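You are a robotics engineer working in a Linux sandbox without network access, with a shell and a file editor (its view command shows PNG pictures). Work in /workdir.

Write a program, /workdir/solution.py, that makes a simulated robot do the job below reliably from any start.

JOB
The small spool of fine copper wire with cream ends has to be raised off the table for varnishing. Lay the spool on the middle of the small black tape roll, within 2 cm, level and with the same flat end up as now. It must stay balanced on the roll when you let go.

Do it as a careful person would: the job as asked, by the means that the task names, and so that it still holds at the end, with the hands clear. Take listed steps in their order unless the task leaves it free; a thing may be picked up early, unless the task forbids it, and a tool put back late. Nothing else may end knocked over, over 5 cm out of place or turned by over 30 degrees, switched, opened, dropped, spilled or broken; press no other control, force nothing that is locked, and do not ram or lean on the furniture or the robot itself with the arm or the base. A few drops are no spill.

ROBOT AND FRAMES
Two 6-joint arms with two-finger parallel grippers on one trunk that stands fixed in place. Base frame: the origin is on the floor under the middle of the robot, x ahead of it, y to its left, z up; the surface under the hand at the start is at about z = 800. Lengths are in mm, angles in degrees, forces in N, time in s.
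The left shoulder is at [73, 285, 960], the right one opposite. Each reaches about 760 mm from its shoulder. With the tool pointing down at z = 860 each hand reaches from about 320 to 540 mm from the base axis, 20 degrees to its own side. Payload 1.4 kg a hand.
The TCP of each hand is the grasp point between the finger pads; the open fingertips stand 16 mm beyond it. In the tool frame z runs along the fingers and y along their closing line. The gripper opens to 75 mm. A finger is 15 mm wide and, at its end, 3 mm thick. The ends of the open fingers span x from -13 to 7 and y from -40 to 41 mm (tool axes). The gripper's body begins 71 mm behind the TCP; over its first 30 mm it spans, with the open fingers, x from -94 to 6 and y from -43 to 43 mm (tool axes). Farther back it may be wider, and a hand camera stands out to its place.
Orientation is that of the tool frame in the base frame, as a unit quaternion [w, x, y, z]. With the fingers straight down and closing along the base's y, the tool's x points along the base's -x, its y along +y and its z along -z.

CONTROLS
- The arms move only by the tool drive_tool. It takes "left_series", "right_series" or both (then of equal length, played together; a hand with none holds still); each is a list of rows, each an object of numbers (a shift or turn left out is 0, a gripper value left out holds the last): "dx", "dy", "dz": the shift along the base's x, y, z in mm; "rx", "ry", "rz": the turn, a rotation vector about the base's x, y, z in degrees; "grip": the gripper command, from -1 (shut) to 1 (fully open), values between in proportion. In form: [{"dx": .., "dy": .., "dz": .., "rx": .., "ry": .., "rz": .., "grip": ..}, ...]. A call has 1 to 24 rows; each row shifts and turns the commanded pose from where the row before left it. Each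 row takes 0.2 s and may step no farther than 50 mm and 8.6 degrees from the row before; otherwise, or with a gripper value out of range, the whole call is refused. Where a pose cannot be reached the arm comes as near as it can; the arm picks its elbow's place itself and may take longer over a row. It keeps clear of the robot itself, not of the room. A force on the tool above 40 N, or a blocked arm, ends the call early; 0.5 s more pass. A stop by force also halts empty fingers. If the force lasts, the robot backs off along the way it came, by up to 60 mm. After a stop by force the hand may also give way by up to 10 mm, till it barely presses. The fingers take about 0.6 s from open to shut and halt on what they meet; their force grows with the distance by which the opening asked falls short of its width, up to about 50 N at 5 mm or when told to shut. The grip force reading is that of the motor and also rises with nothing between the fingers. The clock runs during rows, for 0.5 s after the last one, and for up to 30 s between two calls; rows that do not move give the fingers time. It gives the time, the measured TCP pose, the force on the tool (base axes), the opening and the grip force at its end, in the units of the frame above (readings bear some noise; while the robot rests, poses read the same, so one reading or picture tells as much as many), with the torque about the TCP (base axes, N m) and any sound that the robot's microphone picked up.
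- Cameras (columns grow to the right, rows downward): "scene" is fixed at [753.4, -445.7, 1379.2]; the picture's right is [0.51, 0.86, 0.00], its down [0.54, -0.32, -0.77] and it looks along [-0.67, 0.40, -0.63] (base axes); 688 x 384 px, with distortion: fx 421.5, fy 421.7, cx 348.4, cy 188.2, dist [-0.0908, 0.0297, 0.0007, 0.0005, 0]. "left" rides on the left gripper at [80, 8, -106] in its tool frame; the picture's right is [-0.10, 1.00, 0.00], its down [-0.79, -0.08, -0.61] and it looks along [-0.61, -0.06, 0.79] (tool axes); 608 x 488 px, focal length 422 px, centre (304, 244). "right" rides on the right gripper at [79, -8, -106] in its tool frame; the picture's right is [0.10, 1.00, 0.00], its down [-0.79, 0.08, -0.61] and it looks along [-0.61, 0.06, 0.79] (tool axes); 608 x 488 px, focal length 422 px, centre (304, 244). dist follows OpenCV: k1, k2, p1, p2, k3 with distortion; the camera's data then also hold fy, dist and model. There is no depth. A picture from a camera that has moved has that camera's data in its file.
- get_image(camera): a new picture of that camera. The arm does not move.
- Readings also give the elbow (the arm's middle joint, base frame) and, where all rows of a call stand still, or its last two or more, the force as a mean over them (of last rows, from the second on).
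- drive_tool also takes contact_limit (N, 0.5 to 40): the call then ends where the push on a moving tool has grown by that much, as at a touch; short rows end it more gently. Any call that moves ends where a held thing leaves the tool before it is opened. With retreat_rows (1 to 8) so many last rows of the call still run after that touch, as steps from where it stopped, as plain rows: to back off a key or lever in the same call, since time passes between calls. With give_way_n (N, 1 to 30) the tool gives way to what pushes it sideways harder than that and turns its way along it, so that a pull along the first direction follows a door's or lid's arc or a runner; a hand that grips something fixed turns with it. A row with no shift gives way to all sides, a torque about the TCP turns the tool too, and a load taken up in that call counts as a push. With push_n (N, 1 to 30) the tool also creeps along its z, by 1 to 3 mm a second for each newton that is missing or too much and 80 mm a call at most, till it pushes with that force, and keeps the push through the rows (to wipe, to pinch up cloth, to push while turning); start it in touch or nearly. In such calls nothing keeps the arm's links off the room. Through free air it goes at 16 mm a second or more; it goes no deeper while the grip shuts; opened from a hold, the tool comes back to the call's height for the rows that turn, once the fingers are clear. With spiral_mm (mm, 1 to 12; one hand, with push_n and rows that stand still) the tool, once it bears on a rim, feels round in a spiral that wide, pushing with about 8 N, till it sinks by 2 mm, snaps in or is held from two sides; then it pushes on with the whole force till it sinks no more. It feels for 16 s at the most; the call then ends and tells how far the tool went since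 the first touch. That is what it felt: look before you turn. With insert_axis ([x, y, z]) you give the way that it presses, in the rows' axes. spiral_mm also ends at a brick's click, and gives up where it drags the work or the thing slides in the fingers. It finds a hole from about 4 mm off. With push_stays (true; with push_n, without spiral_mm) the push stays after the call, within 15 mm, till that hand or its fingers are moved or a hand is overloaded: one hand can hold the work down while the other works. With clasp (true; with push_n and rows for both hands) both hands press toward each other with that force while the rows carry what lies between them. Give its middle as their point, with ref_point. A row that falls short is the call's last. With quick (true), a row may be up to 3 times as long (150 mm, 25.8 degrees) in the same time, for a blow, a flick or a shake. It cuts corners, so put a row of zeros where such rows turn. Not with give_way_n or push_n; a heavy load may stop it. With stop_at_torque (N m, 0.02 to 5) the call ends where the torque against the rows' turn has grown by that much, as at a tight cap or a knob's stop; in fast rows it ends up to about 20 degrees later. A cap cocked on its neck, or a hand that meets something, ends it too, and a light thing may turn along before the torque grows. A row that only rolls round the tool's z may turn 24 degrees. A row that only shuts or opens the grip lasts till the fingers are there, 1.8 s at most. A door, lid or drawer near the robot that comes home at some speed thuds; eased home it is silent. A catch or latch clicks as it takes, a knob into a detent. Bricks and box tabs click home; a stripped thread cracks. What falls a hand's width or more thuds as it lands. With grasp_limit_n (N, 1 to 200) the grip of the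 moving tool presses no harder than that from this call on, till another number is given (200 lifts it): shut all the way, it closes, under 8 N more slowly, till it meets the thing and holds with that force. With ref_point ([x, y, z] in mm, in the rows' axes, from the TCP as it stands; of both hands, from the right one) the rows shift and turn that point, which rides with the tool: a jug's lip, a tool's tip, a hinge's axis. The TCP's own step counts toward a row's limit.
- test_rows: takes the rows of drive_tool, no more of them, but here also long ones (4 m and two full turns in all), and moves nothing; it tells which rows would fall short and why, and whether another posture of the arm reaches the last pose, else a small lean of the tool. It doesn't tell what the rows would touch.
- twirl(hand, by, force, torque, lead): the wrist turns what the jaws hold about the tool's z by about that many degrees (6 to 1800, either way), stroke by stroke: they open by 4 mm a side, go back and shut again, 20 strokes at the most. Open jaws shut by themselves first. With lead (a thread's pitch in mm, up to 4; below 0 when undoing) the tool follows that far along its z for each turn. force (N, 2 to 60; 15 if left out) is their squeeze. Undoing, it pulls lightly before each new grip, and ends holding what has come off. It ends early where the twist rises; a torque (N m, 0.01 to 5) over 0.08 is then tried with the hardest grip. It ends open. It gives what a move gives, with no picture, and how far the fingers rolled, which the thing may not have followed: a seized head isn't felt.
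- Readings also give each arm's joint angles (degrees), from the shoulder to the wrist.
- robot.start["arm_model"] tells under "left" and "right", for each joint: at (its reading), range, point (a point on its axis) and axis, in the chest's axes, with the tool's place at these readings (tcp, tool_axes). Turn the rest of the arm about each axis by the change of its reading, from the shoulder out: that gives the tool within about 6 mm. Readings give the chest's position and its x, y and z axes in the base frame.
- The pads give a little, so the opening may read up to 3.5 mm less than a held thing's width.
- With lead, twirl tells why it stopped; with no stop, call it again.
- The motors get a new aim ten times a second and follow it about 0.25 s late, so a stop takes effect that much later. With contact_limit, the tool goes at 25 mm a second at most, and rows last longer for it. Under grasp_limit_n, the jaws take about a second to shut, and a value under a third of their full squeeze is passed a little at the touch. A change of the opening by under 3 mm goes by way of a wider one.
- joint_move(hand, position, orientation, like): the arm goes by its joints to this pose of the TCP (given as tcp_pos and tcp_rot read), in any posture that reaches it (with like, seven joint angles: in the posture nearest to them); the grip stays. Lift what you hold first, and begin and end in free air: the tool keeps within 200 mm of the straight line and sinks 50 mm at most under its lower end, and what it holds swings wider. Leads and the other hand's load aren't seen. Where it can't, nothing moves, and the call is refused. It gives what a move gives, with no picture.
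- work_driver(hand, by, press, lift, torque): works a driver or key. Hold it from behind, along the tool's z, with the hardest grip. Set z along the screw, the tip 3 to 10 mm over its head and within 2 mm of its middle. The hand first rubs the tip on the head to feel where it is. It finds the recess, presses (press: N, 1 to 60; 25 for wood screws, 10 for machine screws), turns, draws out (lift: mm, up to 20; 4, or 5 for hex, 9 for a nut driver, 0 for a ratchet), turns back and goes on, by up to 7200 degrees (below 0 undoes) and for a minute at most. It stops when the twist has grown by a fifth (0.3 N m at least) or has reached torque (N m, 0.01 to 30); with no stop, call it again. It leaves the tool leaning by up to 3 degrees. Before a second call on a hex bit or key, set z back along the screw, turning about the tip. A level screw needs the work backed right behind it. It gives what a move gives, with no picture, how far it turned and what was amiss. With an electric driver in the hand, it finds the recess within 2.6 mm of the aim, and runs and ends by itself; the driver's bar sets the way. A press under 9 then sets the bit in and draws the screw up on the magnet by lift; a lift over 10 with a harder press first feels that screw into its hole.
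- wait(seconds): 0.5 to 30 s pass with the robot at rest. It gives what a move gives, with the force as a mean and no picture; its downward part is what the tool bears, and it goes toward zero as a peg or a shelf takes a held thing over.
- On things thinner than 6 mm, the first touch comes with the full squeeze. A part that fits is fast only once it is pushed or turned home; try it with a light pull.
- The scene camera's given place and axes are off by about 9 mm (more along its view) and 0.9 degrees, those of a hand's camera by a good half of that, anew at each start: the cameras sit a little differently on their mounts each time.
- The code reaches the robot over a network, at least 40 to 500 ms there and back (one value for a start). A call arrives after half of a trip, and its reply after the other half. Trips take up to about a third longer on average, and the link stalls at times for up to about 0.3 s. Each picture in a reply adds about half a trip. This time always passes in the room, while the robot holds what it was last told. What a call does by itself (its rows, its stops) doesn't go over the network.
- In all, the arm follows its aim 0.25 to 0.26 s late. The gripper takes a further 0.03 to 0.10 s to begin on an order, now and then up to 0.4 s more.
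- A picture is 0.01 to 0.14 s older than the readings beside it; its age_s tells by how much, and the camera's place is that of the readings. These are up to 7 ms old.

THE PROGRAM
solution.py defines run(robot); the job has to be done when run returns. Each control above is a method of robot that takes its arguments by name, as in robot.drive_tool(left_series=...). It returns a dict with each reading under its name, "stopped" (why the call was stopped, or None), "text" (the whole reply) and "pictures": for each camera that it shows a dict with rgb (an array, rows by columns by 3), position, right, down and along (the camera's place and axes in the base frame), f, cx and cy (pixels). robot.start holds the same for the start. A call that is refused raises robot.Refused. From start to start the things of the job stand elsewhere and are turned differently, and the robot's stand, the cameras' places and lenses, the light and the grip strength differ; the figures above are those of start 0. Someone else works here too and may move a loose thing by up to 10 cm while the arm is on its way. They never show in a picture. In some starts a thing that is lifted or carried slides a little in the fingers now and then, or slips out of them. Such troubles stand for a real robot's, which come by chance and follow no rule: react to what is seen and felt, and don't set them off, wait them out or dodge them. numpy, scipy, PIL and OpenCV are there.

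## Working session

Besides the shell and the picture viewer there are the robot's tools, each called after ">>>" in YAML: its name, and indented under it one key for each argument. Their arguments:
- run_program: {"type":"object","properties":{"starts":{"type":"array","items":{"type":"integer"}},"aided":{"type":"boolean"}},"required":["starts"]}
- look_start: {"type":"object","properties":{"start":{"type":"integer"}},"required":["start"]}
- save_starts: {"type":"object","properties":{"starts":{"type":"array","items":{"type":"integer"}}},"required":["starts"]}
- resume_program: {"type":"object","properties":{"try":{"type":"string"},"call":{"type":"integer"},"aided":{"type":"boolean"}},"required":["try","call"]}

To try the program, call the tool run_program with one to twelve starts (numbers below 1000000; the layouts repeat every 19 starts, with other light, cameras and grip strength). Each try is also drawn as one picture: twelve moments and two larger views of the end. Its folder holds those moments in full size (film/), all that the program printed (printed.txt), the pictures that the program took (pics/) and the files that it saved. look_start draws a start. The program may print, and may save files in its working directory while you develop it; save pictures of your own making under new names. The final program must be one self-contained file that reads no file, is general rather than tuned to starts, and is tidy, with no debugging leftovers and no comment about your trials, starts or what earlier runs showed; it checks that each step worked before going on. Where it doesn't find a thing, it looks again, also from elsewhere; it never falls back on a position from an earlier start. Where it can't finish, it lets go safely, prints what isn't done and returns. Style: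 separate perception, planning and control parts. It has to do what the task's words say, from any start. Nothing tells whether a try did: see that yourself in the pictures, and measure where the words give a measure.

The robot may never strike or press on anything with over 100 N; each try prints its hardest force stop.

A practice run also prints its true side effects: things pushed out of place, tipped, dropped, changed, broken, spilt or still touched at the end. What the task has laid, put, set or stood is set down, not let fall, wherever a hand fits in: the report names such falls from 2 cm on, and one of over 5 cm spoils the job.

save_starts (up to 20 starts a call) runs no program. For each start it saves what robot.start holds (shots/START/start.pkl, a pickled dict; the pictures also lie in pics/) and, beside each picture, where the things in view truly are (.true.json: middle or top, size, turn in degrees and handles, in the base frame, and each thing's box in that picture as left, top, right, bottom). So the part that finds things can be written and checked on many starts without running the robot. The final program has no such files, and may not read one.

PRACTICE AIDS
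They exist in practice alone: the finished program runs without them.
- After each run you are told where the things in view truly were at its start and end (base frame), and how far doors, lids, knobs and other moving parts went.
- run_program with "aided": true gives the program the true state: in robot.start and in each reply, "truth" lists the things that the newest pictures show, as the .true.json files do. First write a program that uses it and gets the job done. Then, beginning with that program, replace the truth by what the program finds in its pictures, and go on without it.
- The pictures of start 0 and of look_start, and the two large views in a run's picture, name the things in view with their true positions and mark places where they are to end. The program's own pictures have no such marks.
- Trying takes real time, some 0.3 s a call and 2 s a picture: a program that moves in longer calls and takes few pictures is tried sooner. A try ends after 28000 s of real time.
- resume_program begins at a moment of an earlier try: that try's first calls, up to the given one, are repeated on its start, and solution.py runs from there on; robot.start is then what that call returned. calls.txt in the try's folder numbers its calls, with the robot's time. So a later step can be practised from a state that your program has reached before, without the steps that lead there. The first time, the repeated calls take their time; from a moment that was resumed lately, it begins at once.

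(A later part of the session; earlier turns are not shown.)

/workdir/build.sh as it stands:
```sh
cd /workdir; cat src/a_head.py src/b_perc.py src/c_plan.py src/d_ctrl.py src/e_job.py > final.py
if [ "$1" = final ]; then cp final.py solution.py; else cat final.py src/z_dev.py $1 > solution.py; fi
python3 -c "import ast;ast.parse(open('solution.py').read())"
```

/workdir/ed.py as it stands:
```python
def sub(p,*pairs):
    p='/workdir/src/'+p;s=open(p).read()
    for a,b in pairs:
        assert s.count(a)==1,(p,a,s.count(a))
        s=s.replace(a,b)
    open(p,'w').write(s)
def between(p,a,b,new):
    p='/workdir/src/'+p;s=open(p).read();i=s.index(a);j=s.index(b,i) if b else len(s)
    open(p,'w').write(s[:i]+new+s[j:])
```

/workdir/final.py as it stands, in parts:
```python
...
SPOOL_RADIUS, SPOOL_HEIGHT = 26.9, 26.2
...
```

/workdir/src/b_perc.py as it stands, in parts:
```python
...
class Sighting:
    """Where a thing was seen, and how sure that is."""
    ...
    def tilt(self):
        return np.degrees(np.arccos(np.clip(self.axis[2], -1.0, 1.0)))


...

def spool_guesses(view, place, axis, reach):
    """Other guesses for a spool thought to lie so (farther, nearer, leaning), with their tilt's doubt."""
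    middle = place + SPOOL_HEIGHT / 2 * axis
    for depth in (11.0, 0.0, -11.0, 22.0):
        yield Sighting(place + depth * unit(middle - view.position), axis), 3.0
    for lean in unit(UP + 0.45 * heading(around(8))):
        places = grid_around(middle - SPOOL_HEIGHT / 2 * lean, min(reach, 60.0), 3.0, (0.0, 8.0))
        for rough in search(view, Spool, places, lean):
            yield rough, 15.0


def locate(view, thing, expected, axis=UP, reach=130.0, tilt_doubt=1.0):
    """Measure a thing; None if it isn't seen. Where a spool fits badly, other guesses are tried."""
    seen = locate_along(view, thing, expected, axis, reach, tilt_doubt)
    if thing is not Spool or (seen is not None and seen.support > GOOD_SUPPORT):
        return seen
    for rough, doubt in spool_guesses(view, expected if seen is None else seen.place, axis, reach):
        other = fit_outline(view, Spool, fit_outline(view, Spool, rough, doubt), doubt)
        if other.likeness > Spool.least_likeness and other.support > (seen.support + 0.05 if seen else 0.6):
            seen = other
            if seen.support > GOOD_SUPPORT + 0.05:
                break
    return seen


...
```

```bash
cd /workdir && cat > p11.py <<'EOF'
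from ed import *
sub('b_perc.py',
('''def spool_guesses(view, place, axis, reach):
    """Other guesses for a spool thought to lie so (farther, nearer, leaning), with their tilt's doubt."""
    middle = place + SPOOL_HEIGHT / 2 * axis
    for depth in (11.0, 0.0, -11.0, 22.0):
''','''def spool_guesses(view, expected, place, axis, reach):
    """Guesses for a spool that fits badly at a place, each with the doubt about its tilt.

    It may lie just where it was expected, farther or nearer, or lean any way.
    """
    yield Sighting(expected, axis), 3.0
    middle = place + SPOOL_HEIGHT / 2 * axis
    for depth in (11.0, -11.0, 22.0):
'''),
("spool_guesses(view, expected if seen","spool_guesses(view, expected, expected if seen"))
EOF
python3 p11.py; sh build.sh; OMP_NUM_THREADS=1 OPENBLAS_NUM_THREADS=1 python3 reg.py 13
```

```text
013_start18 54 spool exp[397.6   7.9 814.1] | [394.7   6.4 819. ] [-22.1  -0. ] l1.00 s0.75 -> [397.4   6.2 815.8] [-21.1  -0.1] l0.82 s0.88
015_start46 45 tape roll exp[319.8  76.7 796.5] | None -> [318.   78.3 799.8] [0.2 0.3] l0.49 s0.60
016_start37 30 tape roll exp[409.8  -0.1 803.4] | [392.6 -29.8 808.9] [ 2.  -2.3] l1.00 s0.90 -> [394.9 -33.5 805.1] [-0.1 -0.1] l1.00 s1.00
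783 [216.9 374.5]
```

>>> run_program:
  starts: [54,73,38,39,40,41,42,43,44,45]
  aided: true

```text
start 54: the program ran to its end; ended at 68 s after 43 calls; force stops 0; side effects: none; picture: runs/017_start54/film.png
truly, at the start (base frame, mm): copper crossover coil middle [415.0, 145.0, 813.0], turned 160.0 degrees; small black tape roll middle [483.0, -12.0, 807.0], turned 160.0 degrees; front parallel clamp handle middle [263.0, 627.0, 844.0], turned to 0.0 degrees (shut -2880.0, open 2880.0); blue tape roll middle [470.0, -200.0, 818.0], turned -90.0 degrees; maple glue block middle [570.0, 0.0, 816.0], turned 0.0 degrees; sponge middle [575.0, 428.0, 816.0]; bamboo glue block middle [610.0, -75.0, 816.0], turned -62.0 degrees; grey water bowl middle [590.0, 548.0, 830.0], turned -90.0 degrees; sanding block middle [595.0, -200.0, 815.0], turned -114.0 degrees
truly, at the end (base frame, mm): copper crossover coil middle [486.0, -15.0, 828.0], turned 166.0 degrees; small black tape roll middle [483.0, -12.0, 807.0], turned 160.0 degrees; maple glue block middle [570.0, 0.0, 816.0], turned 0.0 degrees; bamboo glue block middle [610.0, -75.0, 816.0], turned -62.0 degrees; blue tape roll middle [470.0, -200.0, 818.0], turned -90.0 degrees; sanding block middle [595.0, -200.0, 815.0], turned -114.0 degrees; green trigger clamp release button middle [687.0, 131.0, 814.0], slid to -0.0 (shut 0.0, open 5.0); glue dish middle [730.0, 0.0, 817.0], turned -90.0 degrees; green trigger clamp jaw middle [682.0, 193.0, 814.0], slid to 120.0 (shut 0.0, open 150.0); green trigger clamp trigger middle [734.0, 151.0, 813.0], turned to -0.0 degrees (shut 0.0, open 22.0); bamboo panel middle [745.0, -185.0, 809.0], turned -90.0 degrees; short walnut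 brace middle [600.0, -320.0, 815.0], turned -74.0 degrees; paint brush middle [835.0, 30.0, 806.0], turned -85.0 degrees; green trigger clamp middle [635.0, 240.0, 817.0], turned -90.0 degrees; pencil middle [800.0, 200.0, 804.0], turned -87.0 degrees
truly, parts that move: front parallel clamp handle turns from -2880 (shut) to 2880 (open) degrees: 0 at the start, 0 to 0 on the way, 0 at the end; green trigger clamp release button slides from 0 (shut) to 5 (open) mm: -0 at the start, -0 to -0 on the way, -0 at the end; green trigger clamp jaw slides from 0 (shut) to 150 (open) mm: 120 at the start, 120 to 120 on the way, 120 at the end; green trigger clamp trigger turns from 0 (shut) to 22 (open) degrees: -0 at the start, -0 to -0 on the way, -0 at the end
#43 Done: the spool lies on the tape roll, 2.8 mm off the roll's middle and tilted by 1.1 degrees.

start 73: the program ran to its end; ended at 125 s after 97 calls; force stops 0; side effects: none; picture: runs/017_start73/film.png
truly, at the start (base frame, mm): copper crossover coil middle [415.0, 145.0, 813.0], turned 160.0 degrees; small black tape roll middle [483.0, -12.0, 807.0], turned 160.0 degrees; blue tape roll middle [470.0, -200.0, 818.0], turned -90.0 degrees; maple glue block middle [570.0, 0.0, 816.0], turned 0.0 degrees; sponge middle [575.0, 428.0, 816.0]; green trigger clamp middle [635.0, 240.0, 817.0], turned -90.0 degrees; bamboo glue block middle [610.0, -75.0, 816.0], turned -62.0 degrees; green trigger clamp jaw middle [682.0, 193.0, 814.0], slid to 120.0 (shut 0.0, open 150.0); sanding block middle [595.0, -200.0, 815.0], turned -114.0 degrees; green trigger clamp release button middle [687.0, 131.0, 814.0], slid to -0.0 (shut 0.0, open 5.0); grey water bowl middle [590.0, 548.0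, 830.0], turned -90.0 degrees; green trigger clamp trigger middle [734.0, 151.0, 813.0], turned to -0.0 degrees (shut 0.0, open 22.0)
truly, at the end (base frame, mm): copper crossover coil middle [473.0, -18.0, 828.0], turned 160.0 degrees; small black tape roll middle [473.0, -16.0, 807.0], turned 158.0 degrees; maple glue block middle [570.0, 0.0, 816.0], turned 0.0 degrees; bamboo glue block middle [610.0, -75.0, 816.0], turned -62.0 degrees; blue tape roll middle [470.0, -200.0, 818.0], turned -90.0 degrees; sanding block middle [595.0, -200.0, 815.0], turned -114.0 degrees; green trigger clamp release button middle [687.0, 131.0, 814.0], slid to -0.0 (shut 0.0, open 5.0); glue dish middle [730.0, 0.0, 817.0], turned -90.0 degrees; green trigger clamp jaw middle [682.0, 193.0, 814.0], slid to 120.0 (shut 0.0, open 150.0); green trigger clamp trigger middle [734.0, 151.0, 813.0], turned to -0.0 degrees (shut 0.0, open 22.0); bamboo panel middle [745.0, -185.0, 809.0], turned -90.0 degrees; short walnut brace middle [600.0, -320.0, 815.0], turned -74.0 degrees; paint brush middle [835.0, 30.0, 806.0], turned -85.0 degrees; green trigger clamp middle [635.0, 240.0, 817.0], turned -90.0 degrees; pencil middle [800.0, 200.0, 804.0], turned -87.0 degrees
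truly, parts that move: green trigger clamp jaw slides from 0 (shut) to 150 (open) mm: 120 at the start, 120 to 120 on the way, 120 at the end; green trigger clamp release button slides from 0 (shut) to 5 (open) mm: -0 at the start, -0 to -0 on the way, -0 at the end; green trigger clamp trigger turns from 0 (shut) to 22 (open) degrees: -0 at the start, -0 to -0 on the way, -0 at the end
#25 Trouble: the left arm was stopped: stopped in row 7 (left hand): the held thing left the tool; the commanded pose is now the measured one.
#49 Trouble: the left arm was stopped: stopped in row 5 (left hand): the held thing left the tool; the commanded pose is now the measured one.
#97 Done: the spool lies on the tape roll, 1.4 mm off the roll's middle and tilted by 0.3 degrees.

start 38: the program ran to its end; ended at 89 s after 72 calls; force stops 0; side effects: none; picture: runs/017_start38/film.png
truly, at the start (base frame, mm): copper crossover coil middle [328.0, -32.0, 813.0], turned -174.0 degrees; small black tape roll middle [443.0, -229.0, 807.0], turned -95.0 degrees; blue tape roll middle [350.0, -312.0, 818.0], turned -90.0 degrees; maple glue block middle [520.0, 50.0, 816.0], turned 0.0 degrees; short walnut brace middle [550.0, -270.0, 815.0], turned -74.0 degrees; bamboo glue block middle [560.0, -25.0, 816.0], turned -62.0 degrees; sanding block middle [545.0, -150.0, 815.0], turned -114.0 degrees; blue shop rag middle [601.0, -444.0, 801.0]; glue dish middle [680.0, 50.0, 817.0], turned -90.0 degrees
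truly, at the end (base frame, mm): copper crossover coil middle [444.0, -230.0, 828.0], turned 147.0 degrees; small black tape roll middle [443.0, -229.0, 807.0], turned -95.0 degrees; short walnut brace middle [550.0, -270.0, 815.0], turned -74.0 degrees; sanding block middle [545.0, -150.0, 815.0], turned -114.0 degrees; bamboo glue block middle [560.0, -25.0, 816.0], turned -62.0 degrees; blue shop rag middle [601.0, -444.0, 801.0]; bamboo panel middle [695.0, -135.0, 809.0], turned -90.0 degrees; maple glue block middle [520.0, 50.0, 816.0], turned 0.0 degrees; glue dish middle [680.0, 50.0, 817.0], turned -90.0 degrees; green trigger clamp middle [585.0, 290.0, 817.0], turned -90.0 degrees; felt waxing block middle [850.0, -210.0, 814.0], turned -70.0 degrees; green trigger clamp jaw middle [632.0, 243.0, 814.0], slid to 120.0 (shut 0.0, open 150.0)
truly, parts that move: green trigger clamp jaw slides from 0 (shut) to 150 (open) mm: 120 at the start, 120 to 120 on the way, 120 at the end; green trigger clamp release button slides from 0 (shut) to 5 (open) mm: -0 at the start, -0 to -0 on the way, -0 at the end; green trigger clamp trigger turns from 0 (shut) to 22 (open) degrees: -0 at the start, -0 to -0 on the way, -0 at the end
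#21 Trouble: the spool doesn't sit well in the fingers.
#72 Done: the spool lies on the tape roll, 1.8 mm off the roll's middle and tilted by 0.7 degrees.

start 39: the program ran to its end; ended at 93 s after 69 calls; force stops 0; side effects: none; picture: runs/017_start39/film.png
truly, at the start (base frame, mm): copper crossover coil middle [431.0, 295.0, 813.0], turned -39.0 degrees; small black tape roll middle [322.0, 102.0, 807.0], turned -37.0 degrees; blue tape roll middle [350.0, -120.0, 818.0], turned -90.0 degrees; front parallel clamp handle middle [213.0, 627.0, 844.0], turned to 0.0 degrees (shut -2880.0, open 2880.0); sponge middle [525.0, 428.0, 816.0]; maple glue block middle [520.0, 0.0, 816.0], turned 0.0 degrees; long trigger clamp release button middle [163.0, 667.0, 1081.0], slid to -0.0 (shut 0.0, open 5.0); grey water bowl middle [540.0, 548.0, 830.0], turned -90.0 degrees; bamboo glue block middle [560.0, -75.0, 816.0], turned -62.0 degrees; front parallel clamp release button middle [160.0, 674.0, 844.0], slid to -0.0 (shut 0.0, open 5.0); green trigger clamp middle [585.0, 240.0, 817.0], turned -90.0 degrees; long trigger clamp trigger middle [163.0, 687.0, 1128.0], turned to -0.0 degrees (shut 0.0, open 22.0); long trigger clamp jaw middle [163.0, 729.0, 1078.0], slid to 444.8 (shut 0.0, open 610.0); sanding block middle [545.0, -200.0, 815.0], turned -114.0 degrees; front parallel clamp jaw middle [170.0, 726.0, 844.0], slid to 444.9 (shut 0.0, open 600.0); side parallel clamp jaw middle [120.0, 724.0, 886.0], slid to 626.3 (shut 0.0, open 660.0)
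truly, at the end (base frame, mm): copper crossover coil middle [326.0, 100.0, 828.0], turned -74.0 degrees; small black tape roll middle [322.0, 102.0, 807.0], turned -37.0 degrees; blue tape roll middle [350.0, -120.0, 818.0], turned -90.0 degrees; maple glue block middle [520.0, 0.0, 816.0], turned 0.0 degrees; bamboo glue block middle [560.0, -75.0, 816.0], turned -62.0 degrees; green trigger clamp release button middle [637.0, 131.0, 814.0], slid to -0.0 (shut 0.0, open 5.0); green trigger clamp jaw middle [632.0, 193.0, 814.0], slid to 120.0 (shut 0.0, open 150.0); sanding block middle [545.0, -200.0, 815.0], turned -114.0 degrees; short walnut brace middle [550.0, -320.0, 815.0], turned -74.0 degrees; green trigger clamp middle [585.0, 240.0, 817.0], turned -90.0 degrees; green trigger clamp trigger middle [684.0, 151.0, 813.0], turned to -0.0 degrees (shut 0.0, open 22.0); sponge middle [525.0, 428.0, 816.0]; glue dish middle [680.0, 0.0, 817.0], turned -90.0 degrees
truly, parts that move: front parallel clamp handle turns from -2880 (shut) to 2880 (open) degrees: 0 at the start, 0 to 0 on the way, 0 at the end; long trigger clamp release button slides from 0 (shut) to 5 (open) mm: -0 at the start, -0 to -0 on the way, -0 at the end; front parallel clamp release button slides from 0 (shut) to 5 (open) mm: -0 at the start, -0 to -0 on the way, -0 at the end; long trigger clamp trigger turns from 0 (shut) to 22 (open) degrees: -0 at the start, -0 to -0 on the way, -0 at the end; long trigger clamp jaw slides from 0 (shut) to 610 (open) mm: 444.8 at the start, 444.8 to 444.8 on the way, 444.8 at the end; front parallel clamp jaw slides from 0 (shut) to 600 (open) mm: 444.9 at the start, 444.9 to 444.9 on the way, 444.9 at the end; side parallel clamp jaw slides from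 0 (shut) to 660 (open) mm: 626.3 at the start, 626.3 to 626.3 on the way, 626.3 at the end; side parallel clamp release button slides from 0 (shut) to 5 (open) mm: -0 at the start, -0 to -0 on the way, -0 at the end
#24 Trouble: the left arm was stopped: stopped in row 6 (left hand): the held thing left the tool; the commanded pose is now the measured one.
#69 Done: the spool lies on the tape roll, 4.5 mm off the roll's middle and tilted by 0.4 degrees.

start 40: the program ran to its end; ended at 70 s after 41 calls; force stops 0; side effects: none; picture: runs/017_start40/film.png
truly, at the start (base frame, mm): copper crossover coil middle [438.0, 124.0, 813.0], turned -70.0 degrees; small black tape roll middle [429.0, -59.0, 807.0], turned 101.0 degrees; blue tape roll middle [450.0, -307.0, 818.0], turned -90.0 degrees; sanding block middle [645.0, -150.0, 815.0], turned -114.0 degrees; maple glue block middle [620.0, 50.0, 816.0], turned 0.0 degrees; bamboo glue block middle [660.0, -25.0, 816.0], turned -62.0 degrees; short walnut brace middle [650.0, -270.0, 815.0], turned -74.0 degrees
truly, at the end (base frame, mm): copper crossover coil middle [430.0, -61.0, 828.0], turned -90.0 degrees; small black tape roll middle [429.0, -59.0, 807.0], turned 101.0 degrees; maple glue block middle [620.0, 50.0, 816.0], turned 0.0 degrees; bamboo glue block middle [660.0, -25.0, 816.0], turned -62.0 degrees; sanding block middle [645.0, -150.0, 815.0], turned -114.0 degrees; blue tape roll middle [450.0, -307.0, 818.0], turned -90.0 degrees; short walnut brace middle [650.0, -270.0, 815.0], turned -74.0 degrees; bamboo panel middle [795.0, -135.0, 809.0], turned -90.0 degrees; green trigger clamp jaw middle [732.0, 243.0, 814.0], slid to 120.0 (shut 0.0, open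 150.0)
truly, parts that move: green trigger clamp jaw slides from 0 (shut) to 150 (open) mm: 120 at the start, 120 to 120 on the way, 120 at the end; green trigger clamp release button slides from 0 (shut) to 5 (open) mm: -0 at the start, -0 to -0 on the way, -0 at the end; green trigger clamp trigger turns from 0 (shut) to 22 (open) degrees: -0 at the start, -0 to -0 on the way, -0 at the end
#41 Done: the spool lies on the tape roll, 2.4 mm off the roll's middle and tilted by 0.1 degrees.

start 41: the program ran to its end; ended at 54 s after 42 calls; force stops 0; side effects: none; picture: runs/017_start41/film.png
truly, at the start (base frame, mm): copper crossover coil middle [420.0, -6.0, 813.0], turned 148.0 degrees; small black tape roll middle [418.0, -118.0, 807.0], turned 132.0 degrees; blue tape roll middle [450.0, -359.0, 818.0], turned -90.0 degrees; sanding block middle [645.0, -200.0, 815.0], turned -114.0 degrees; maple glue block middle [620.0, 0.0, 816.0], turned 0.0 degrees; bamboo glue block middle [660.0, -75.0, 816.0], turned -62.0 degrees; short walnut brace middle [650.0, -320.0, 815.0], turned -74.0 degrees
truly, at the end (base frame, mm): copper crossover coil middle [422.0, -118.0, 828.0], turned 132.0 degrees; small black tape roll middle [418.0, -118.0, 807.0], turned 132.0 degrees; blue tape roll middle [450.0, -359.0, 818.0], turned -90.0 degrees; maple glue block middle [620.0, 0.0, 816.0], turned 0.0 degrees; sanding block middle [645.0, -200.0, 815.0], turned -114.0 degrees; bamboo glue block middle [660.0, -75.0, 816.0], turned -62.0 degrees; short walnut brace middle [650.0, -320.0, 815.0], turned -74.0 degrees; bamboo panel middle [795.0, -185.0, 809.0], turned -90.0 degrees; glue dish middle [780.0, 0.0, 817.0], turned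 -90.0 degrees; front parallel clamp handle middle [313.0, 627.0, 844.0], turned to 0.0 degrees (shut -2880.0, open 2880.0); green trigger clamp release button middle [737.0, 131.0, 814.0], slid to -0.0 (shut 0.0, open 5.0)
truly, parts that move: front parallel clamp handle turns from -2880 (shut) to 2880 (open) degrees: 0 at the start, 0 to 0 on the way, 0 at the end; green trigger clamp release button slides from 0 (shut) to 5 (open) mm: -0 at the start, -0 to -0 on the way, -0 at the end; green trigger clamp jaw slides from 0 (shut) to 150 (open) mm: 120 at the start, 120 to 120 on the way, 120 at the end; green trigger clamp trigger turns from 0 (shut) to 22 (open) degrees: -0 at the start, -0 to -0 on the way, -0 at the end
#42 Done: the spool lies on the tape roll, 4.6 mm off the roll's middle and tilted by 0.3 degrees.

start 42: the program ran to its end; ended at 92 s after 67 calls; force stops 0; side effects: none; picture: runs/017_start42/film.png
truly, at the start (base frame, mm): copper crossover coil middle [417.0, 87.0, 813.0], turned 63.0 degrees; small black tape roll middle [291.0, -263.0, 807.0], turned 23.0 degrees; blue tape roll middle [350.0, -351.0, 818.0], turned -90.0 degrees; front parallel clamp handle middle [213.0, 627.0, 844.0], turned to 0.0 degrees (shut -2880.0, open 2880.0); sponge middle [525.0, 428.0, 816.0]; sanding block middle [545.0, -200.0, 815.0], turned -114.0 degrees; short walnut brace middle [550.0, -320.0, 815.0], turned -74.0 degrees; grey water bowl middle [540.0, 548.0, 830.0], turned -90.0 degrees; bamboo glue block middle [560.0, -75.0, 816.0], turned -62.0 degrees; green trigger clamp middle [585.0, 240.0, 817.0], turned -90.0 degrees; maple glue block middle [520.0, 0.0, 816.0], turned 0.0 degrees; plywood offcut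 middle [660.0, 462.0, 811.0], turned -99.0 degrees; blue shop rag middle [601.0, -494.0, 801.0]; bamboo panel middle [695.0, -185.0, 809.0], turned -90.0 degrees; green trigger clamp jaw middle [632.0, 193.0, 814.0], slid to 120.0 (shut 0.0, open 150.0); plywood offcut middle [694.0, 458.0, 811.0], turned -87.0 degrees
truly, at the end (base frame, mm): copper crossover coil middle [295.0, -263.0, 828.0], turned 21.0 degrees; small black tape roll middle [291.0, -263.0, 807.0], turned 23.0 degrees; blue tape roll middle [350.0, -351.0, 818.0], turned -90.0 degrees; front parallel clamp handle middle [213.0, 627.0, 844.0], turned to 0.0 degrees (shut -2880.0, open 2880.0); sponge middle [525.0, 428.0, 816.0]; sanding block middle [545.0, -200.0, 815.0], turned -114.0 degrees; short walnut brace middle [550.0, -320.0, 815.0], turned -74.0 degrees; grey water bowl middle [540.0, 548.0, 830.0], turned -90.0 degrees; bamboo glue block middle [560.0, -75.0, 816.0], turned -62.0 degrees; green trigger clamp middle [585.0, 240.0, 817.0], turned -90.0 degrees; maple glue block middle [520.0, 0.0, 816.0], turned 0.0 degrees; plywood offcut middle [660.0, 462.0, 811.0], turned -99.0 degrees; blue shop rag middle [601.0, -494.0, 801.0]; green trigger clamp jaw middle [632.0, 193.0, 814.0], slid to 120.0 (shut 0.0, open 150.0); plywood offcut middle [694.0, 458.0, 811.0], turned -87.0 degrees; scrap tray middle [695.0, 460.0, 815.0], turned 0.0 degrees
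truly, parts that move: front parallel clamp handle turns from -2880 (shut) to 2880 (open) degrees: 0 at the start, 0 to 0 on the way, 0 at the end; green trigger clamp jaw slides from 0 (shut) to 150 (open) mm: 120 at the start, 120 to 120 on the way, 120 at the end; green trigger clamp release button slides from 0 (shut) to 5 (open) mm: -0 at the start, -0 to -0 on the way, -0 at the end; green trigger clamp trigger turns from 0 (shut) to 22 (open) degrees: -0 at the start, -0 to -0 on the way, -0 at the end
#16 Trouble: the right arm was stopped: stopped in row 2 (right hand): the held thing left the tool; the commanded pose is now the measured one.
#67 Done: the spool lies on the tape roll, 4.7 mm off the roll's middle and tilted by 0.1 degrees.

start 43: the program ran to its end; ended at 78 s after 46 calls; force stops 0; side effects: none; picture: runs/017_start43/film.png
truly, at the start (base frame, mm): copper crossover coil middle [390.0, 224.0, 813.0], turned -115.0 degrees; small black tape roll middle [404.0, 18.0, 807.0], turned 158.0 degrees; blue tape roll middle [400.0, -123.0, 818.0], turned -90.0 degrees; maple glue block middle [570.0, 0.0, 816.0], turned 0.0 degrees; front parallel clamp handle middle [263.0, 627.0, 844.0], turned to 0.0 degrees (shut -2880.0, open 2880.0); bamboo glue block middle [610.0, -75.0, 816.0], turned -62.0 degrees; sanding block middle [595.0, -200.0, 815.0], turned -114.0 degrees; green trigger clamp middle [635.0, 240.0, 817.0], turned -90.0 degrees; front parallel clamp release button middle [210.0, 674.0, 844.0], slid to -0.0 (shut 0.0, open 5.0); grey water bowl middle [590.0, 548.0, 830.0], turned -90.0 degrees; green trigger clamp jaw middle [682.0, 193.0, 814.0], slid to 120.0 (shut 0.0, open 150.0)
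truly, at the end (base frame, mm): copper crossover coil middle [407.0, 13.0, 828.0], turned -140.0 degrees; small black tape roll middle [405.0, 17.0, 807.0], turned 158.0 degrees; blue tape roll middle [400.0, -123.0, 818.0], turned -90.0 degrees; maple glue block middle [570.0, 0.0, 816.0], turned 0.0 degrees; bamboo glue block middle [610.0, -75.0, 816.0], turned -62.0 degrees; sanding block middle [595.0, -200.0, 815.0], turned -114.0 degrees; green trigger clamp release button middle [687.0, 131.0, 814.0], slid to -0.0 (shut 0.0, open 5.0); green trigger clamp jaw middle [682.0, 193.0, 814.0], slid to 120.0 (shut 0.0, open 150.0); glue dish middle [730.0, 0.0, 817.0], turned -90.0 degrees; green trigger clamp middle [635.0, 240.0, 817.0], turned -90.0 degrees; short walnut brace middle [600.0, -320.0, 815.0], turned -74.0 degrees; bamboo panel middle [745.0, -185.0, 809.0], turned -90.0 degrees
truly, parts that move: front parallel clamp handle turns from -2880 (shut) to 2880 (open) degrees: 0 at the start, 0 to 0 on the way, 0 at the end; front parallel clamp release button slides from 0 (shut) to 5 (open) mm: -0 at the start, -0 to -0 on the way, -0 at the end; green trigger clamp jaw slides from 0 (shut) to 150 (open) mm: 120 at the start, 120 to 120 on the way, 120 at the end; green trigger clamp release button slides from 0 (shut) to 5 (open) mm: -0 at the start, -0 to -0 on the way, -0 at the end; green trigger clamp trigger turns from 0 (shut) to 22 (open) degrees: -0 at the start, -0 to -0 on the way, -0 at the end
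#46 Done: the spool lies on the tape roll, 5.1 mm off the roll's middle and tilted by 0.6 degrees.

start 44: the program ran to its end; ended at 72 s after 60 calls; force stops 0; side effects: none; picture: runs/017_start44/film.png
truly, at the start (base frame, mm): copper crossover coil middle [374.0, -30.0, 813.0], turned -106.0 degrees; small black tape roll middle [244.0, 27.0, 807.0], turned -68.0 degrees; blue tape roll middle [319.0, -200.0, 818.0], turned -90.0 degrees; maple glue block middle [520.0, 0.0, 816.0], turned 0.0 degrees; sanding block middle [545.0, -200.0, 815.0], turned -114.0 degrees; bamboo glue block middle [560.0, -75.0, 816.0], turned -62.0 degrees; green trigger clamp release button middle [637.0, 131.0, 814.0], slid to -0.0 (shut 0.0, open 5.0); green trigger clamp jaw middle [632.0, 193.0, 814.0], slid to 120.0 (shut 0.0, open 150.0); green trigger clamp middle [585.0, 240.0, 817.0], turned -90.0 degrees; green trigger clamp trigger middle [684.0, 151.0, 813.0], turned to -0.0 degrees (shut 0.0, open 22.0); sponge middle [525.0, 428.0, 816.0]; glue dish middle [680.0, 0.0, 817.0], turned -90.0 degrees; bamboo panel middle [695.0, -185.0, 809.0], turned -90.0 degrees
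truly, at the end (base frame, mm): copper crossover coil middle [244.0, 26.0, 828.0], turned -94.0 degrees; small black tape roll middle [244.0, 27.0, 807.0], turned -68.0 degrees; blue tape roll middle [319.0, -200.0, 818.0], turned -90.0 degrees; maple glue block middle [520.0, 0.0, 816.0], turned 0.0 degrees; sanding block middle [545.0, -200.0, 815.0], turned -114.0 degrees; sponge middle [525.0, 428.0, 816.0]; front parallel clamp handle middle [213.0, 627.0, 844.0], turned to 0.0 degrees (shut -2880.0, open 2880.0); green trigger clamp middle [585.0, 240.0, 817.0], turned -90.0 degrees; green trigger clamp release button middle [637.0, 131.0, 814.0], slid to -0.0 (shut 0.0, open 5.0); green trigger clamp jaw middle [632.0, 193.0, 814.0], slid to 120.0 (shut 0.0, open 150.0)
truly, parts that move: green trigger clamp release button slides from 0 (shut) to 5 (open) mm: -0 at the start, -0 to -0 on the way, -0 at the end; green trigger clamp jaw slides from 0 (shut) to 150 (open) mm: 120 at the start, 120 to 120 on the way, 120 at the end; green trigger clamp trigger turns from 0 (shut) to 22 (open) degrees: -0 at the start, -0 to -0 on the way, -0 at the end; front parallel clamp handle turns from -2880 (shut) to 2880 (open) degrees: 0 at the start, 0 to 0 on the way, 0 at the end
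#9 Trouble: the spool has been moved.
#60 Done: the spool lies on the tape roll, 0.9 mm off the roll's middle and tilted by 0.6 degrees.

start 45: the program ran to its end; ended at 60 s after 43 calls; force stops 0; side effects: none; picture: runs/017_start45/film.png
truly, at the start (base frame, mm): copper crossover coil middle [409.0, 365.0, 813.0], turned 96.0 degrees; small black tape roll middle [497.0, 217.0, 807.0], turned 160.0 degrees; blue tape roll middle [400.0, -4.0, 818.0], turned -90.0 degrees; front parallel clamp handle middle [263.0, 627.0, 844.0], turned to 0.0 degrees (shut -2880.0, open 2880.0); long trigger clamp release button middle [213.0, 667.0, 1081.0], slid to -0.0 (shut 0.0, open 5.0); maple glue block middle [570.0, 0.0, 816.0], turned 0.0 degrees; front parallel clamp release button middle [210.0, 674.0, 844.0], slid to -0.0 (shut 0.0, open 5.0); sponge middle [575.0, 428.0, 816.0]; long trigger clamp trigger middle [213.0, 687.0, 1128.0], turned to -0.0 degrees (shut 0.0, open 22.0); bamboo glue block middle [610.0, -75.0, 816.0], turned -62.0 degrees; long trigger clamp jaw middle [213.0, 729.0, 1078.0], slid to 444.8 (shut 0.0, open 610.0); side parallel clamp jaw middle [170.0, 724.0, 886.0], slid to 626.3 (shut 0.0, open 660.0); front parallel clamp jaw middle [220.0, 726.0, 844.0], slid to 444.9 (shut 0.0, open 600.0); side parallel clamp release button middle [118.0, 715.0, 886.0], slid to -0.0 (shut 0.0, open 5.0); sanding block middle [595.0, -200.0, 815.0], turned -114.0 degrees; grey water bowl middle [590.0, 548.0, 830.0], turned -90.0 degrees
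truly, at the end (base frame, mm): copper crossover coil middle [501.0, 214.0, 828.0], turned 70.0 degrees; small black tape roll middle [497.0, 217.0, 807.0], turned 160.0 degrees; green trigger clamp jaw middle [682.0, 193.0, 814.0], slid to 120.0 (shut 0.0, open 150.0); green trigger clamp middle [635.0, 240.0, 817.0], turned -90.0 degrees; green trigger clamp release button middle [687.0, 131.0, 814.0], slid to -0.0 (shut 0.0, open 5.0); sponge middle [575.0, 428.0, 816.0]; maple glue block middle [570.0, 0.0, 816.0], turned 0.0 degrees; blue tape roll middle [400.0, -4.0, 818.0], turned -90.0 degrees; green trigger clamp trigger middle [734.0, 151.0, 813.0], turned to -0.0 degrees (shut 0.0, open 22.0); bamboo glue block middle [610.0, -75.0, 816.0], turned -62.0 degrees; pencil middle [800.0, 200.0, 804.0], turned -87.0 degrees; glue dish middle [730.0, 0.0, 817.0], turned -90.0 degrees; grey water bowl middle [590.0, 548.0, 830.0], turned -90.0 degrees; sanding block middle [595.0, -200.0, 815.0], turned -114.0 degrees; paint brush middle [835.0, 30.0, 806.0], turned -85.0 degrees; short walnut brace middle [600.0, -320.0, 815.0], turned -74.0 degrees
truly, parts that move: front parallel clamp handle turns from -2880 (shut) to 2880 (open) degrees: 0 at the start, 0 to 0 on the way, 0 at the end; long trigger clamp release button slides from 0 (shut) to 5 (open) mm: -0 at the start, -0 to -0 on the way, -0 at the end; front parallel clamp release button slides from 0 (shut) to 5 (open) mm: -0 at the start, -0 to -0 on the way, -0 at the end; long trigger clamp trigger turns from 0 (shut) to 22 (open) degrees: -0 at the start, -0 to -0 on the way, -0 at the end; long trigger clamp jaw slides from 0 (shut) to 610 (open) mm: 444.8 at the start, 444.8 to 444.8 on the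 way, 444.8 at the end; side parallel clamp jaw slides from 0 (shut) to 660 (open) mm: 626.3 at the start, 626.3 to 626.3 on the way, 626.3 at the end; front parallel clamp jaw slides from 0 (shut) to 600 (open) mm: 444.9 at the start, 444.9 to 444.9 on the way, 444.9 at the end; side parallel clamp release button slides from 0 (shut) to 5 (open) mm: -0 at the start, -0 to -0 on the way, -0 at the end
#43 Done: the spool lies on the tape roll, 4.1 mm off the roll's middle and tilted by 0.9 degrees.
```

```bash
cd /workdir && sh build.sh final && wc -l solution.py && sed -n 1,420p solution.py
```

```text
1202 solution.py
"""Lay the spool of copper wire on the middle of the small black tape roll.

The scene camera tells roughly where things are. The camera on the working
hand then measures them against the fingers, so that the errors of the arm's
readings drop out. Lengths are in mm and angles in degrees, in the base frame;
the place of a thing is the middle of its underside.
"""
from contextlib import suppress
from copy import copy
from dataclasses import dataclass
from itertools import chain

import cv2
import numpy as np
from scipy.spatial.transform import Rotation

TABLE_Z = 800.0
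UP = np.array([0.0, 0.0, 1.0])

SPOOL_RADIUS, SPOOL_HEIGHT = 26.9, 26.2
WINDING_RADIUS, FLANGE = 24.0, 3.5
ROLL_RADIUS, ROLL_HEIGHT, ROLL_HOLE = 17.5, 15.0, 8.8

# The gripper, in the tool frame. A finger is given for the +y side, fully open.
FULL_OPENING = 75.0
FINGER_OUTLINE = np.array([[-19.0, 37.5, 0.5], [-11.0, 37.5, 9.5], [-6.3, 37.5, 14.7],
                           [3.8, 37.5, 14.8], [4.0, 39.5, 15.8], [4.0, 40.9, 14.5],
                           [4.0, 43.0, 2.5], [4.0, 45.1, -9.5], [4.0, 50.8, -24.0]])
FINGER_ROOT = np.array([[6.0, 37.5, -71.0], [6.0, 74.0, -71.0], [-94.0, 37.5, -71.0]])
GRIPPER_BODY = np.array([[x, y, z] for x in (-94.0, 6.0) for y in (-85.0, 85.0) for z in (-63.0, -95.0)])


class Trouble(Exception):
    """A step did not work; the job looks again and starts over."""


class Lost(Trouble):
    """A thing isn't seen from anywhere."""


def unit(vector):
    return vector / np.maximum(np.linalg.norm(vector, axis=-1, keepdims=True), 1e-9)


def flat(vector):
    """The horizontal part of a vector."""
    return np.asarray(vector) * [1.0, 1.0, 0.0]


def apart(a, b):
    """Horizontal distance between two places."""
    return np.linalg.norm(flat(a) - flat(b), axis=-1)


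def at_height(place, z):
    return np.array([place[0], place[1], z], float)


def heading(degrees):
    """Horizontal unit vector(s) at that angle from the base's x."""
    angle = np.radians(degrees)
    return np.stack([np.cos(angle), np.sin(angle), np.zeros_like(angle)], axis=-1)


def turn_between(a, b):
    """The shortest rotation that takes direction a to direction b."""
    axis = np.cross(a, b)
    return Rotation.from_rotvec(unit(axis) * np.arctan2(np.linalg.norm(axis), np.dot(a, b)))


def ramp(value, low, high):
    """0 at low, 1 at high, linear between them and constant beyond."""
    return np.clip((value - low) / (high - low), 0.0, 1.0)


def grid(xs, ys, zs):
    return np.stack(np.meshgrid(xs, ys, zs, indexing="ij"), axis=-1).reshape(-1, 3).astype(float)


def grid_around(place, reach, step, heights=(0.0,)):
    offsets = np.arange(-reach, reach + step / 2, step)
    return place + grid(offsets, offsets, heights)


# =============================================================================
# Perception
# =============================================================================

LEAST_SUPPORT, GOOD_SUPPORT = 0.45, 0.75  # shares of an outline that lie on a picture's edges


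class View:
    """A picture with its camera, and how each pixel's colour is to be read."""

    def __init__(self, picture, position=None, axes=None):
        self.position = np.array(picture["position"] if position is None else position, float)
        if axes is None:
            axes = [picture["right"], picture["down"], picture["along"]]
        self.axes = np.array(axes, float)
        self.focal = np.array([picture["f"], picture.get("fy", picture["f"])])
        self.centre = np.array([picture["cx"], picture["cy"]])
        self.distortion = np.array(picture.get("dist", np.zeros(5)), float)

        rgb = cv2.GaussianBlur(np.asarray(picture["rgb"], np.float32), (0, 0), 0.6)
        brightness = rgb.mean(axis=2)
        table_colour = np.median(rgb[brightness >= np.percentile(brightness, 70)], axis=0)
        colour = (rgb + 4.0) / (table_colour + 4.0)
        red, green, blue = np.log(colour).transpose(2, 0, 1)
        tint = np.hypot(red - green, green - blue)

        self.light = np.log(colour.mean(axis=2))
        self.warmth = red - blue
        self.copper = (ramp(red - green, 0.15, 0.5) * ramp(green - blue, 0.08, 0.35)
                       * ramp(red - green - 0.35 * (green - blue), 0.0, 0.15))
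        self.pale = ramp(self.light, -1.3, -0.9) * ramp(tint, 0.3, 0.17)
        self.black = ramp(self.light, -0.15, -0.45) * ramp(tint, 0.4, 0.22)
        self.bare = (self.light > -0.8) & (tint < 0.11)
        self.dark = (self.light < -0.8) & (tint < 0.15)
        self.clear = np.ones(brightness.shape, np.float32)

    def moved(self, shift, roll):
        """This view with its camera shifted, and rolled about its line of sight."""
        other = copy(self)
        other.position = self.position + shift
        other.axes = Rotation.from_rotvec(roll * self.axes[2], True).apply(self.axes)
        return other

    def project(self, points):
        """Pixels of points in the base frame."""
        local = (points - self.position) @ self.axes.T
        xy = np.clip(local[..., :2] / np.maximum(local[..., 2:], 1.0), -1.5, 1.5)
        if self.distortion.any():
            k1, k2, p1, p2, k3 = self.distortion
            x, y = xy[..., :1], xy[..., 1:]
            r2 = x * x + y * y
            xy = xy * (1 + r2 * (k1 + r2 * (k2 + r2 * k3)) + 2 * (p1 * y + p2 * x)) + r2 * [p2, p1]
        return xy * self.focal + self.centre

    def read(self, layer, pixels):
        """Values of a layer at pixels, interpolated; 0 outside the picture."""
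        where = pixels.reshape(-1, 2).astype(np.float32)
        padded = np.pad(where, ((0, -len(where) % 512), (0, 0))).reshape(-1, 512, 2)
        values = cv2.remap(np.asarray(layer, np.float32), padded, None, cv2.INTER_LINEAR)
        return values.ravel()[:len(where)].reshape(pixels.shape[:-1])

    def hide(self, points, margin=3):
        """Mark what lies behind the convex body with these corners as not seen."""
        hull = cv2.convexHull(np.round(self.project(points)).astype(np.int32))
        cv2.fillConvexPoly(self.clear, hull, 0.0)
        cv2.polylines(self.clear, [hull], True, 0.0, 2 * margin)


def rings(view, places, axis, radius, height, angles):
    """Points round upright things at these places; angle 0 faces the camera."""
    toward = view.position - places
    front = unit(toward - np.multiply.outer(toward @ axis, axis))[..., None, :]
    side = np.cross(axis, front)
    angles = np.radians(angles)[:, None]
    radius, height = (np.asarray(value, float)[..., None] for value in (radius, height))
    return (places[..., None, :] + height * axis
            + radius * (np.cos(angles) * front + np.sin(angles) * side))


def corners(view, thing, sighting):
    return np.concatenate([rings(view, sighting.place, sighting.axis, thing.radius, height, around(24))
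                           for height in (0.0, thing.height)])


def seen_mean(values, seen, least):
    """Mean over the seen samples; too few of them draw it toward 0."""
    return (values * seen).sum(-1) / np.maximum(seen.sum(-1), least * seen.shape[-1])


def around(count):
    return np.linspace(-180.0, 180.0, count, endpoint=False)


@dataclass
class Edge:
    """An arc of a thing's outline, and the change of colour going outward over it."""
    radius: float
    height: float
    angles: np.ndarray
    change: str


class Spool:
    """The look of the spool: a pale disc over a band of copper."""
    name = "spool"
    radius, height = SPOOL_RADIUS, SPOOL_HEIGHT
    faint_likeness, least_likeness, plain_likeness = 0.3, 0.35, 0.4
    support_elsewhere = LEAST_SUPPORT

    @staticmethod
    def winding_depth(view, places, axis, angles):
        """How far down the upper flange hides the winding at these angles."""
        toward = unit(view.position - places - SPOOL_HEIGHT * axis) @ axis
        slope = toward / np.sqrt(np.maximum(1 - toward ** 2, 1e-6))
        angles = np.radians(angles)
        overhang = (np.sqrt(SPOOL_RADIUS ** 2 - (WINDING_RADIUS * np.sin(angles)) ** 2)
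                    - WINDING_RADIUS * np.cos(angles))
        return np.multiply.outer(slope, overhang)

    @classmethod
    def likeness(cls, view, places, axis):
        def pixels(radius, height, angles):
            return view.project(rings(view, places, axis, radius, height, angles))

        def mean(values, where, least):
            return seen_mean(values, view.read(view.clear, where), least)

        front = np.linspace(-42.0, 42.0, 9)
        shown = np.maximum(SPOOL_HEIGHT - 2 * FLANGE - cls.winding_depth(view, places, axis, front), 0)
        band = pixels(WINDING_RADIUS, FLANGE + shown / 2, front)
        foot = pixels(SPOOL_RADIUS + 3, 0.0, np.linspace(-90.0, 90.0, 9))
        inner = pixels(SPOOL_RADIUS - 3, SPOOL_HEIGHT, around(20))
        outer = pixels(SPOOL_RADIUS + 3, SPOOL_HEIGHT, around(20))
        step = (np.abs(view.read(view.light, inner) - view.read(view.light, outer))
                + np.abs(view.read(view.warmth, inner) - view.read(view.warmth, outer)))
        return (np.sqrt(mean(view.read(view.copper, band), band, 0.6))
                * mean(view.read(view.pale, inner), inner, 0.5) ** 2
                * (1 - mean(view.read(view.copper, foot), foot, 0.3)) ** 2
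                * (0.4 + 0.6 * mean(ramp(step, 0.02, 0.15), outer, 0.5)))

    @classmethod
    def edges(cls, view, place, axis):
        front = np.linspace(-84.0, 84.0, 57)
        shown = SPOOL_HEIGHT - 2 * FLANGE - cls.winding_depth(view, place, axis, front)
        band = front[shown > 5.0]
        rim = np.degrees(np.arcsin(np.sin(np.radians(band)) * WINDING_RADIUS / SPOOL_RADIUS))
        return [Edge(SPOOL_RADIUS, SPOOL_HEIGHT, np.linspace(75.0, 285.0, 71), "any"),
                Edge(SPOOL_RADIUS, SPOOL_HEIGHT - FLANGE, rim, "warmer"),
                Edge(WINDING_RADIUS, FLANGE, band, "cooler")]


class Roll:
    """The look of the small tape roll: a black ring with a brown core, on the pale table."""
    name = "tape roll"
    radius, height = ROLL_RADIUS, ROLL_HEIGHT
    faint_likeness, least_likeness, plain_likeness = 0.2, 0.45, 0.75
    support_elsewhere = 0.6

    @staticmethod
    def likeness(view, places, axis):
        angles = around(20) + 9.0
        near = np.abs(angles) < 90

        def pixels(radius, height, angles=angles):
            return view.project(rings(view, places, axis, radius, height, angles))

        inner = pixels(ROLL_RADIUS - 3, np.where(near, 1.0, ROLL_HEIGHT))
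        outer = pixels(ROLL_RADIUS + 4, np.where(near, 0.0, ROLL_HEIGHT))
        contrast = ramp(view.read(view.light, outer) - view.read(view.light, inner),
                        0.08, np.where(near, 0.8, 0.45))
        border = contrast * view.read(view.black, inner) * (0.6 + 0.4 * view.read(view.pale, outer))
        border = seen_mean(border, view.read(view.clear, inner) * view.read(view.clear, outer), 0.4)

        top = pixels((ROLL_RADIUS + ROLL_HOLE) / 2, ROLL_HEIGHT)
        top_seen = view.read(view.clear, top)
        not_black = seen_mean(1 - view.read(view.black, top), top_seen, 0.3)
        core = pixels(ROLL_HOLE - 1, ROLL_HEIGHT - 4, np.linspace(140.0, 220.0, 5))
        browner = view.read(view.warmth, core).mean(-1) - seen_mean(view.read(view.warmth, top), top_seen, 0.1)
        no_core = ramp(browner, 0.15, 0.03) * view.read(view.clear, core).min(-1)
        return border * (1 - not_black) * (1 - 0.4 * no_core)

    @staticmethod
    def edges(view, place, axis):
        walls = [Edge(ROLL_RADIUS, height, np.array([-90.0, 90.0]), "lighter")
                 for height in np.linspace(1.5, ROLL_HEIGHT - 1.5, 6)]
        return walls + [Edge(ROLL_RADIUS, 0.0, np.linspace(-87.0, 87.0, 45), "lighter"),
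                        Edge(ROLL_RADIUS, ROLL_HEIGHT, np.linspace(93.0, 267.0, 45), "lighter")]


@dataclass
class Sighting:
    """Where a thing was seen, and how sure that is."""
    place: np.ndarray
    axis: np.ndarray
    likeness: float = 0.0
    support: float = 0.0

    @property
    def tilt(self):
        return np.degrees(np.arccos(np.clip(self.axis[2], -1.0, 1.0)))


def search(view, thing, places, axis=UP, count=1):
    """The few separate places among these where the picture looks most like the thing."""
    middles = view.project(places + thing.height / 2 * axis)
    places = places[view.read(np.ones_like(view.clear), middles) > 0.5]
    if not len(places):
        return []
    scores = np.concatenate([thing.likeness(view, part, axis)
                             for part in np.array_split(places, 1 + len(places) // 20000)])
    found = []
    for _ in range(count):
        best = places[np.argmax(scores)]
        scores = np.where(apart(places, best) < 2 * thing.radius, -1.0, scores)
        finer = grid_around(best, 4.0, 1.0, (-4.0, 0.0, 4.0))
        finer_scores = thing.likeness(view, finer, axis) - 0.002 * np.abs(finer - best).sum(1)
        found.append(Sighting(finer[np.argmax(finer_scores)], axis, finer_scores.max()))
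    return sorted(found, key=lambda sighting: -sighting.likeness)


def outline(view, edges, place, axis, grow=0.0):
    return view.project(np.concatenate(
        [rings(view, place, axis, edge.radius + grow, edge.height, edge.angles) for edge in edges]))


def find_edge_points(view, edges, place, axis, reach):
    """For each outline point, the strongest fitting edge within reach pixels across it."""
    points = outline(view, edges, place, axis)
    turned = [Edge(edge.radius, edge.height, edge.angles + 1.0, edge.change) for edge in edges]
    across = unit(outline(view, turned, place, axis) - points)[:, ::-1] * [1.0, -1.0]
    across *= np.sign(((outline(view, edges, place, axis, 1.0) - points) * across).sum(1))[:, None]

    offsets = np.arange(-reach, reach + 0.1, 0.25)
    lines = points[:, None] + offsets[:, None] * across[:, None]
    light, warmth = (view.read(layer, lines + across[:, None]) - view.read(layer, lines - across[:, None])
                     for layer in (np.exp(view.light), np.tanh(view.warmth / 2)))
    responses = {"any": np.hypot(light, 4 * warmth) / 0.05, "lighter": light / 0.12,
                 "warmer": warmth / 0.15, "cooler": -warmth / 0.15}
    changes = np.concatenate([[edge.change] * len(edge.angles) for edge in edges])
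    response = np.array([responses[change][i] for i, change in enumerate(changes)])
    response *= view.read(view.clear, lines) > 0.99
    best = np.argmax(response * (1 - 0.3 * (offsets / reach) ** 2), axis=1)
    strength = np.clip(response[np.arange(len(best)), best], 0.0, 1.0)
    seen = view.read(view.clear, points) > 0.99
    return lines[np.arange(len(best)), best], across, strength * seen, seen


def fit_outline(view, thing, rough, tilt_doubt):
    """Refine a sighting's place and axis until the thing's outline lies on the picture's edges."""
    def pose(change):
        return rough.place + change[:3], Rotation.from_rotvec([*change[3:], 0.0], True).apply(rough.axis)

    doubt = np.array([15.0, 15.0, 8.0, tilt_doubt, tilt_doubt])
    change = np.zeros(5)
    for reach in (7.0, 5.0, 4.0, 3.0, 2.0, 2.0):
        edges = thing.edges(view, *pose(change))
        found, across, strength, seen = find_edge_points(view, edges, *pose(change), reach)

        def misfit(change):
            return ((outline(view, edges, *pose(change)) - found) * across).sum(1)

        for _ in range(4):
            errors = misfit(change)
            slopes = np.stack([misfit(change + 0.1 * step) - errors for step in np.eye(5)], 1) / 0.1
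            weights = 0.5 * strength / (1 + (errors / (0.35 * reach)) ** 2)
            change = change - np.linalg.solve(
                slopes.T @ (weights[:, None] * slopes) + np.diag(doubt ** -2.0),
                slopes.T @ (weights * errors) + change / doubt ** 2)
    support = seen_mean(strength * (np.abs(misfit(change)) < 1.2), seen, 0.35)
    place, axis = pose(change)
    return Sighting(place, axis, float(thing.likeness(view, place[None], axis)[0]), float(support))


def locate_along(view, thing, expected, axis, reach, tilt_doubt):
    """Measure a thing with about this axis near its expected place, else within reach of it."""
    def sightings(extent, step, count, least_support):
        places = grid_around(expected, extent, step, (-8.0, 0.0, 8.0))
        for rough in search(view, thing, places, axis, count):
            sighting = fit_outline(view, thing, rough, tilt_doubt)
            again = fit_outline(view, thing, Sighting(sighting.place, axis), tilt_doubt)
            if again.support > sighting.support + 0.07:
                sighting = again
            if sighting.support > least_support:
                yield sighting

    near = list(sightings(12.0, 2.0, 1, LEAST_SUPPORT))
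    for sighting in chain(near, sightings(reach, 3.0, 3, thing.support_elsewhere)):
        if sighting.likeness > thing.least_likeness:
            return sighting
    return next((sighting for sighting in near if sighting.likeness > thing.faint_likeness), None)


def spool_guesses(view, expected, place, axis, reach):
    """Guesses for a spool that fits badly at a place, each with the doubt about its tilt.

    It may lie just where it was expected, farther or nearer, or lean any way.
    """
    yield Sighting(expected, axis), 3.0
    middle = place + SPOOL_HEIGHT / 2 * axis
    for depth in (11.0, -11.0, 22.0):
        yield Sighting(place + depth * unit(middle - view.position), axis), 3.0
    for lean in unit(UP + 0.45 * heading(around(8))):
        places = grid_around(middle - SPOOL_HEIGHT / 2 * lean, min(reach, 60.0), 3.0, (0.0, 8.0))
        for rough in search(view, Spool, places, lean):
            yield rough, 15.0


def locate(view, thing, expected, axis=UP, reach=130.0, tilt_doubt=1.0):
    """Measure a thing; None if it isn't seen. Where a spool fits badly, other guesses are tried."""
    seen = locate_along(view, thing, expected, axis, reach, tilt_doubt)
    if thing is not Spool or (seen is not None and seen.support > GOOD_SUPPORT):
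        return seen
    for rough, doubt in spool_guesses(view, expected, expected if seen is None else seen.place, axis, reach):
        other = fit_outline(view, Spool, fit_outline(view, Spool, rough, doubt), doubt)
        if other.likeness > Spool.least_likeness and other.support > (seen.support + 0.05 if seen else 0.6):
            seen = other
            if seen.support > GOOD_SUPPORT + 0.05:
                break
    return seen


def finger(outline_points, side, opening):
    """Points of one finger in the tool frame, at this opening."""
    return (outline_points - [0.0, (FULL_OPENING - opening) / 2, 0.0]) * [1.0, side, 1.0]


@dataclass
class Mount:
    """How a camera truly sits on the hand, against what is given: shift (tool frame) and roll."""
    shift: np.ndarray
    roll: float = 0.0
    support: float = 0.0


def measure_mount(view, position, rotation, opening):
    """The mount which lays the outlines of both fingers on the picture's edges."""
```

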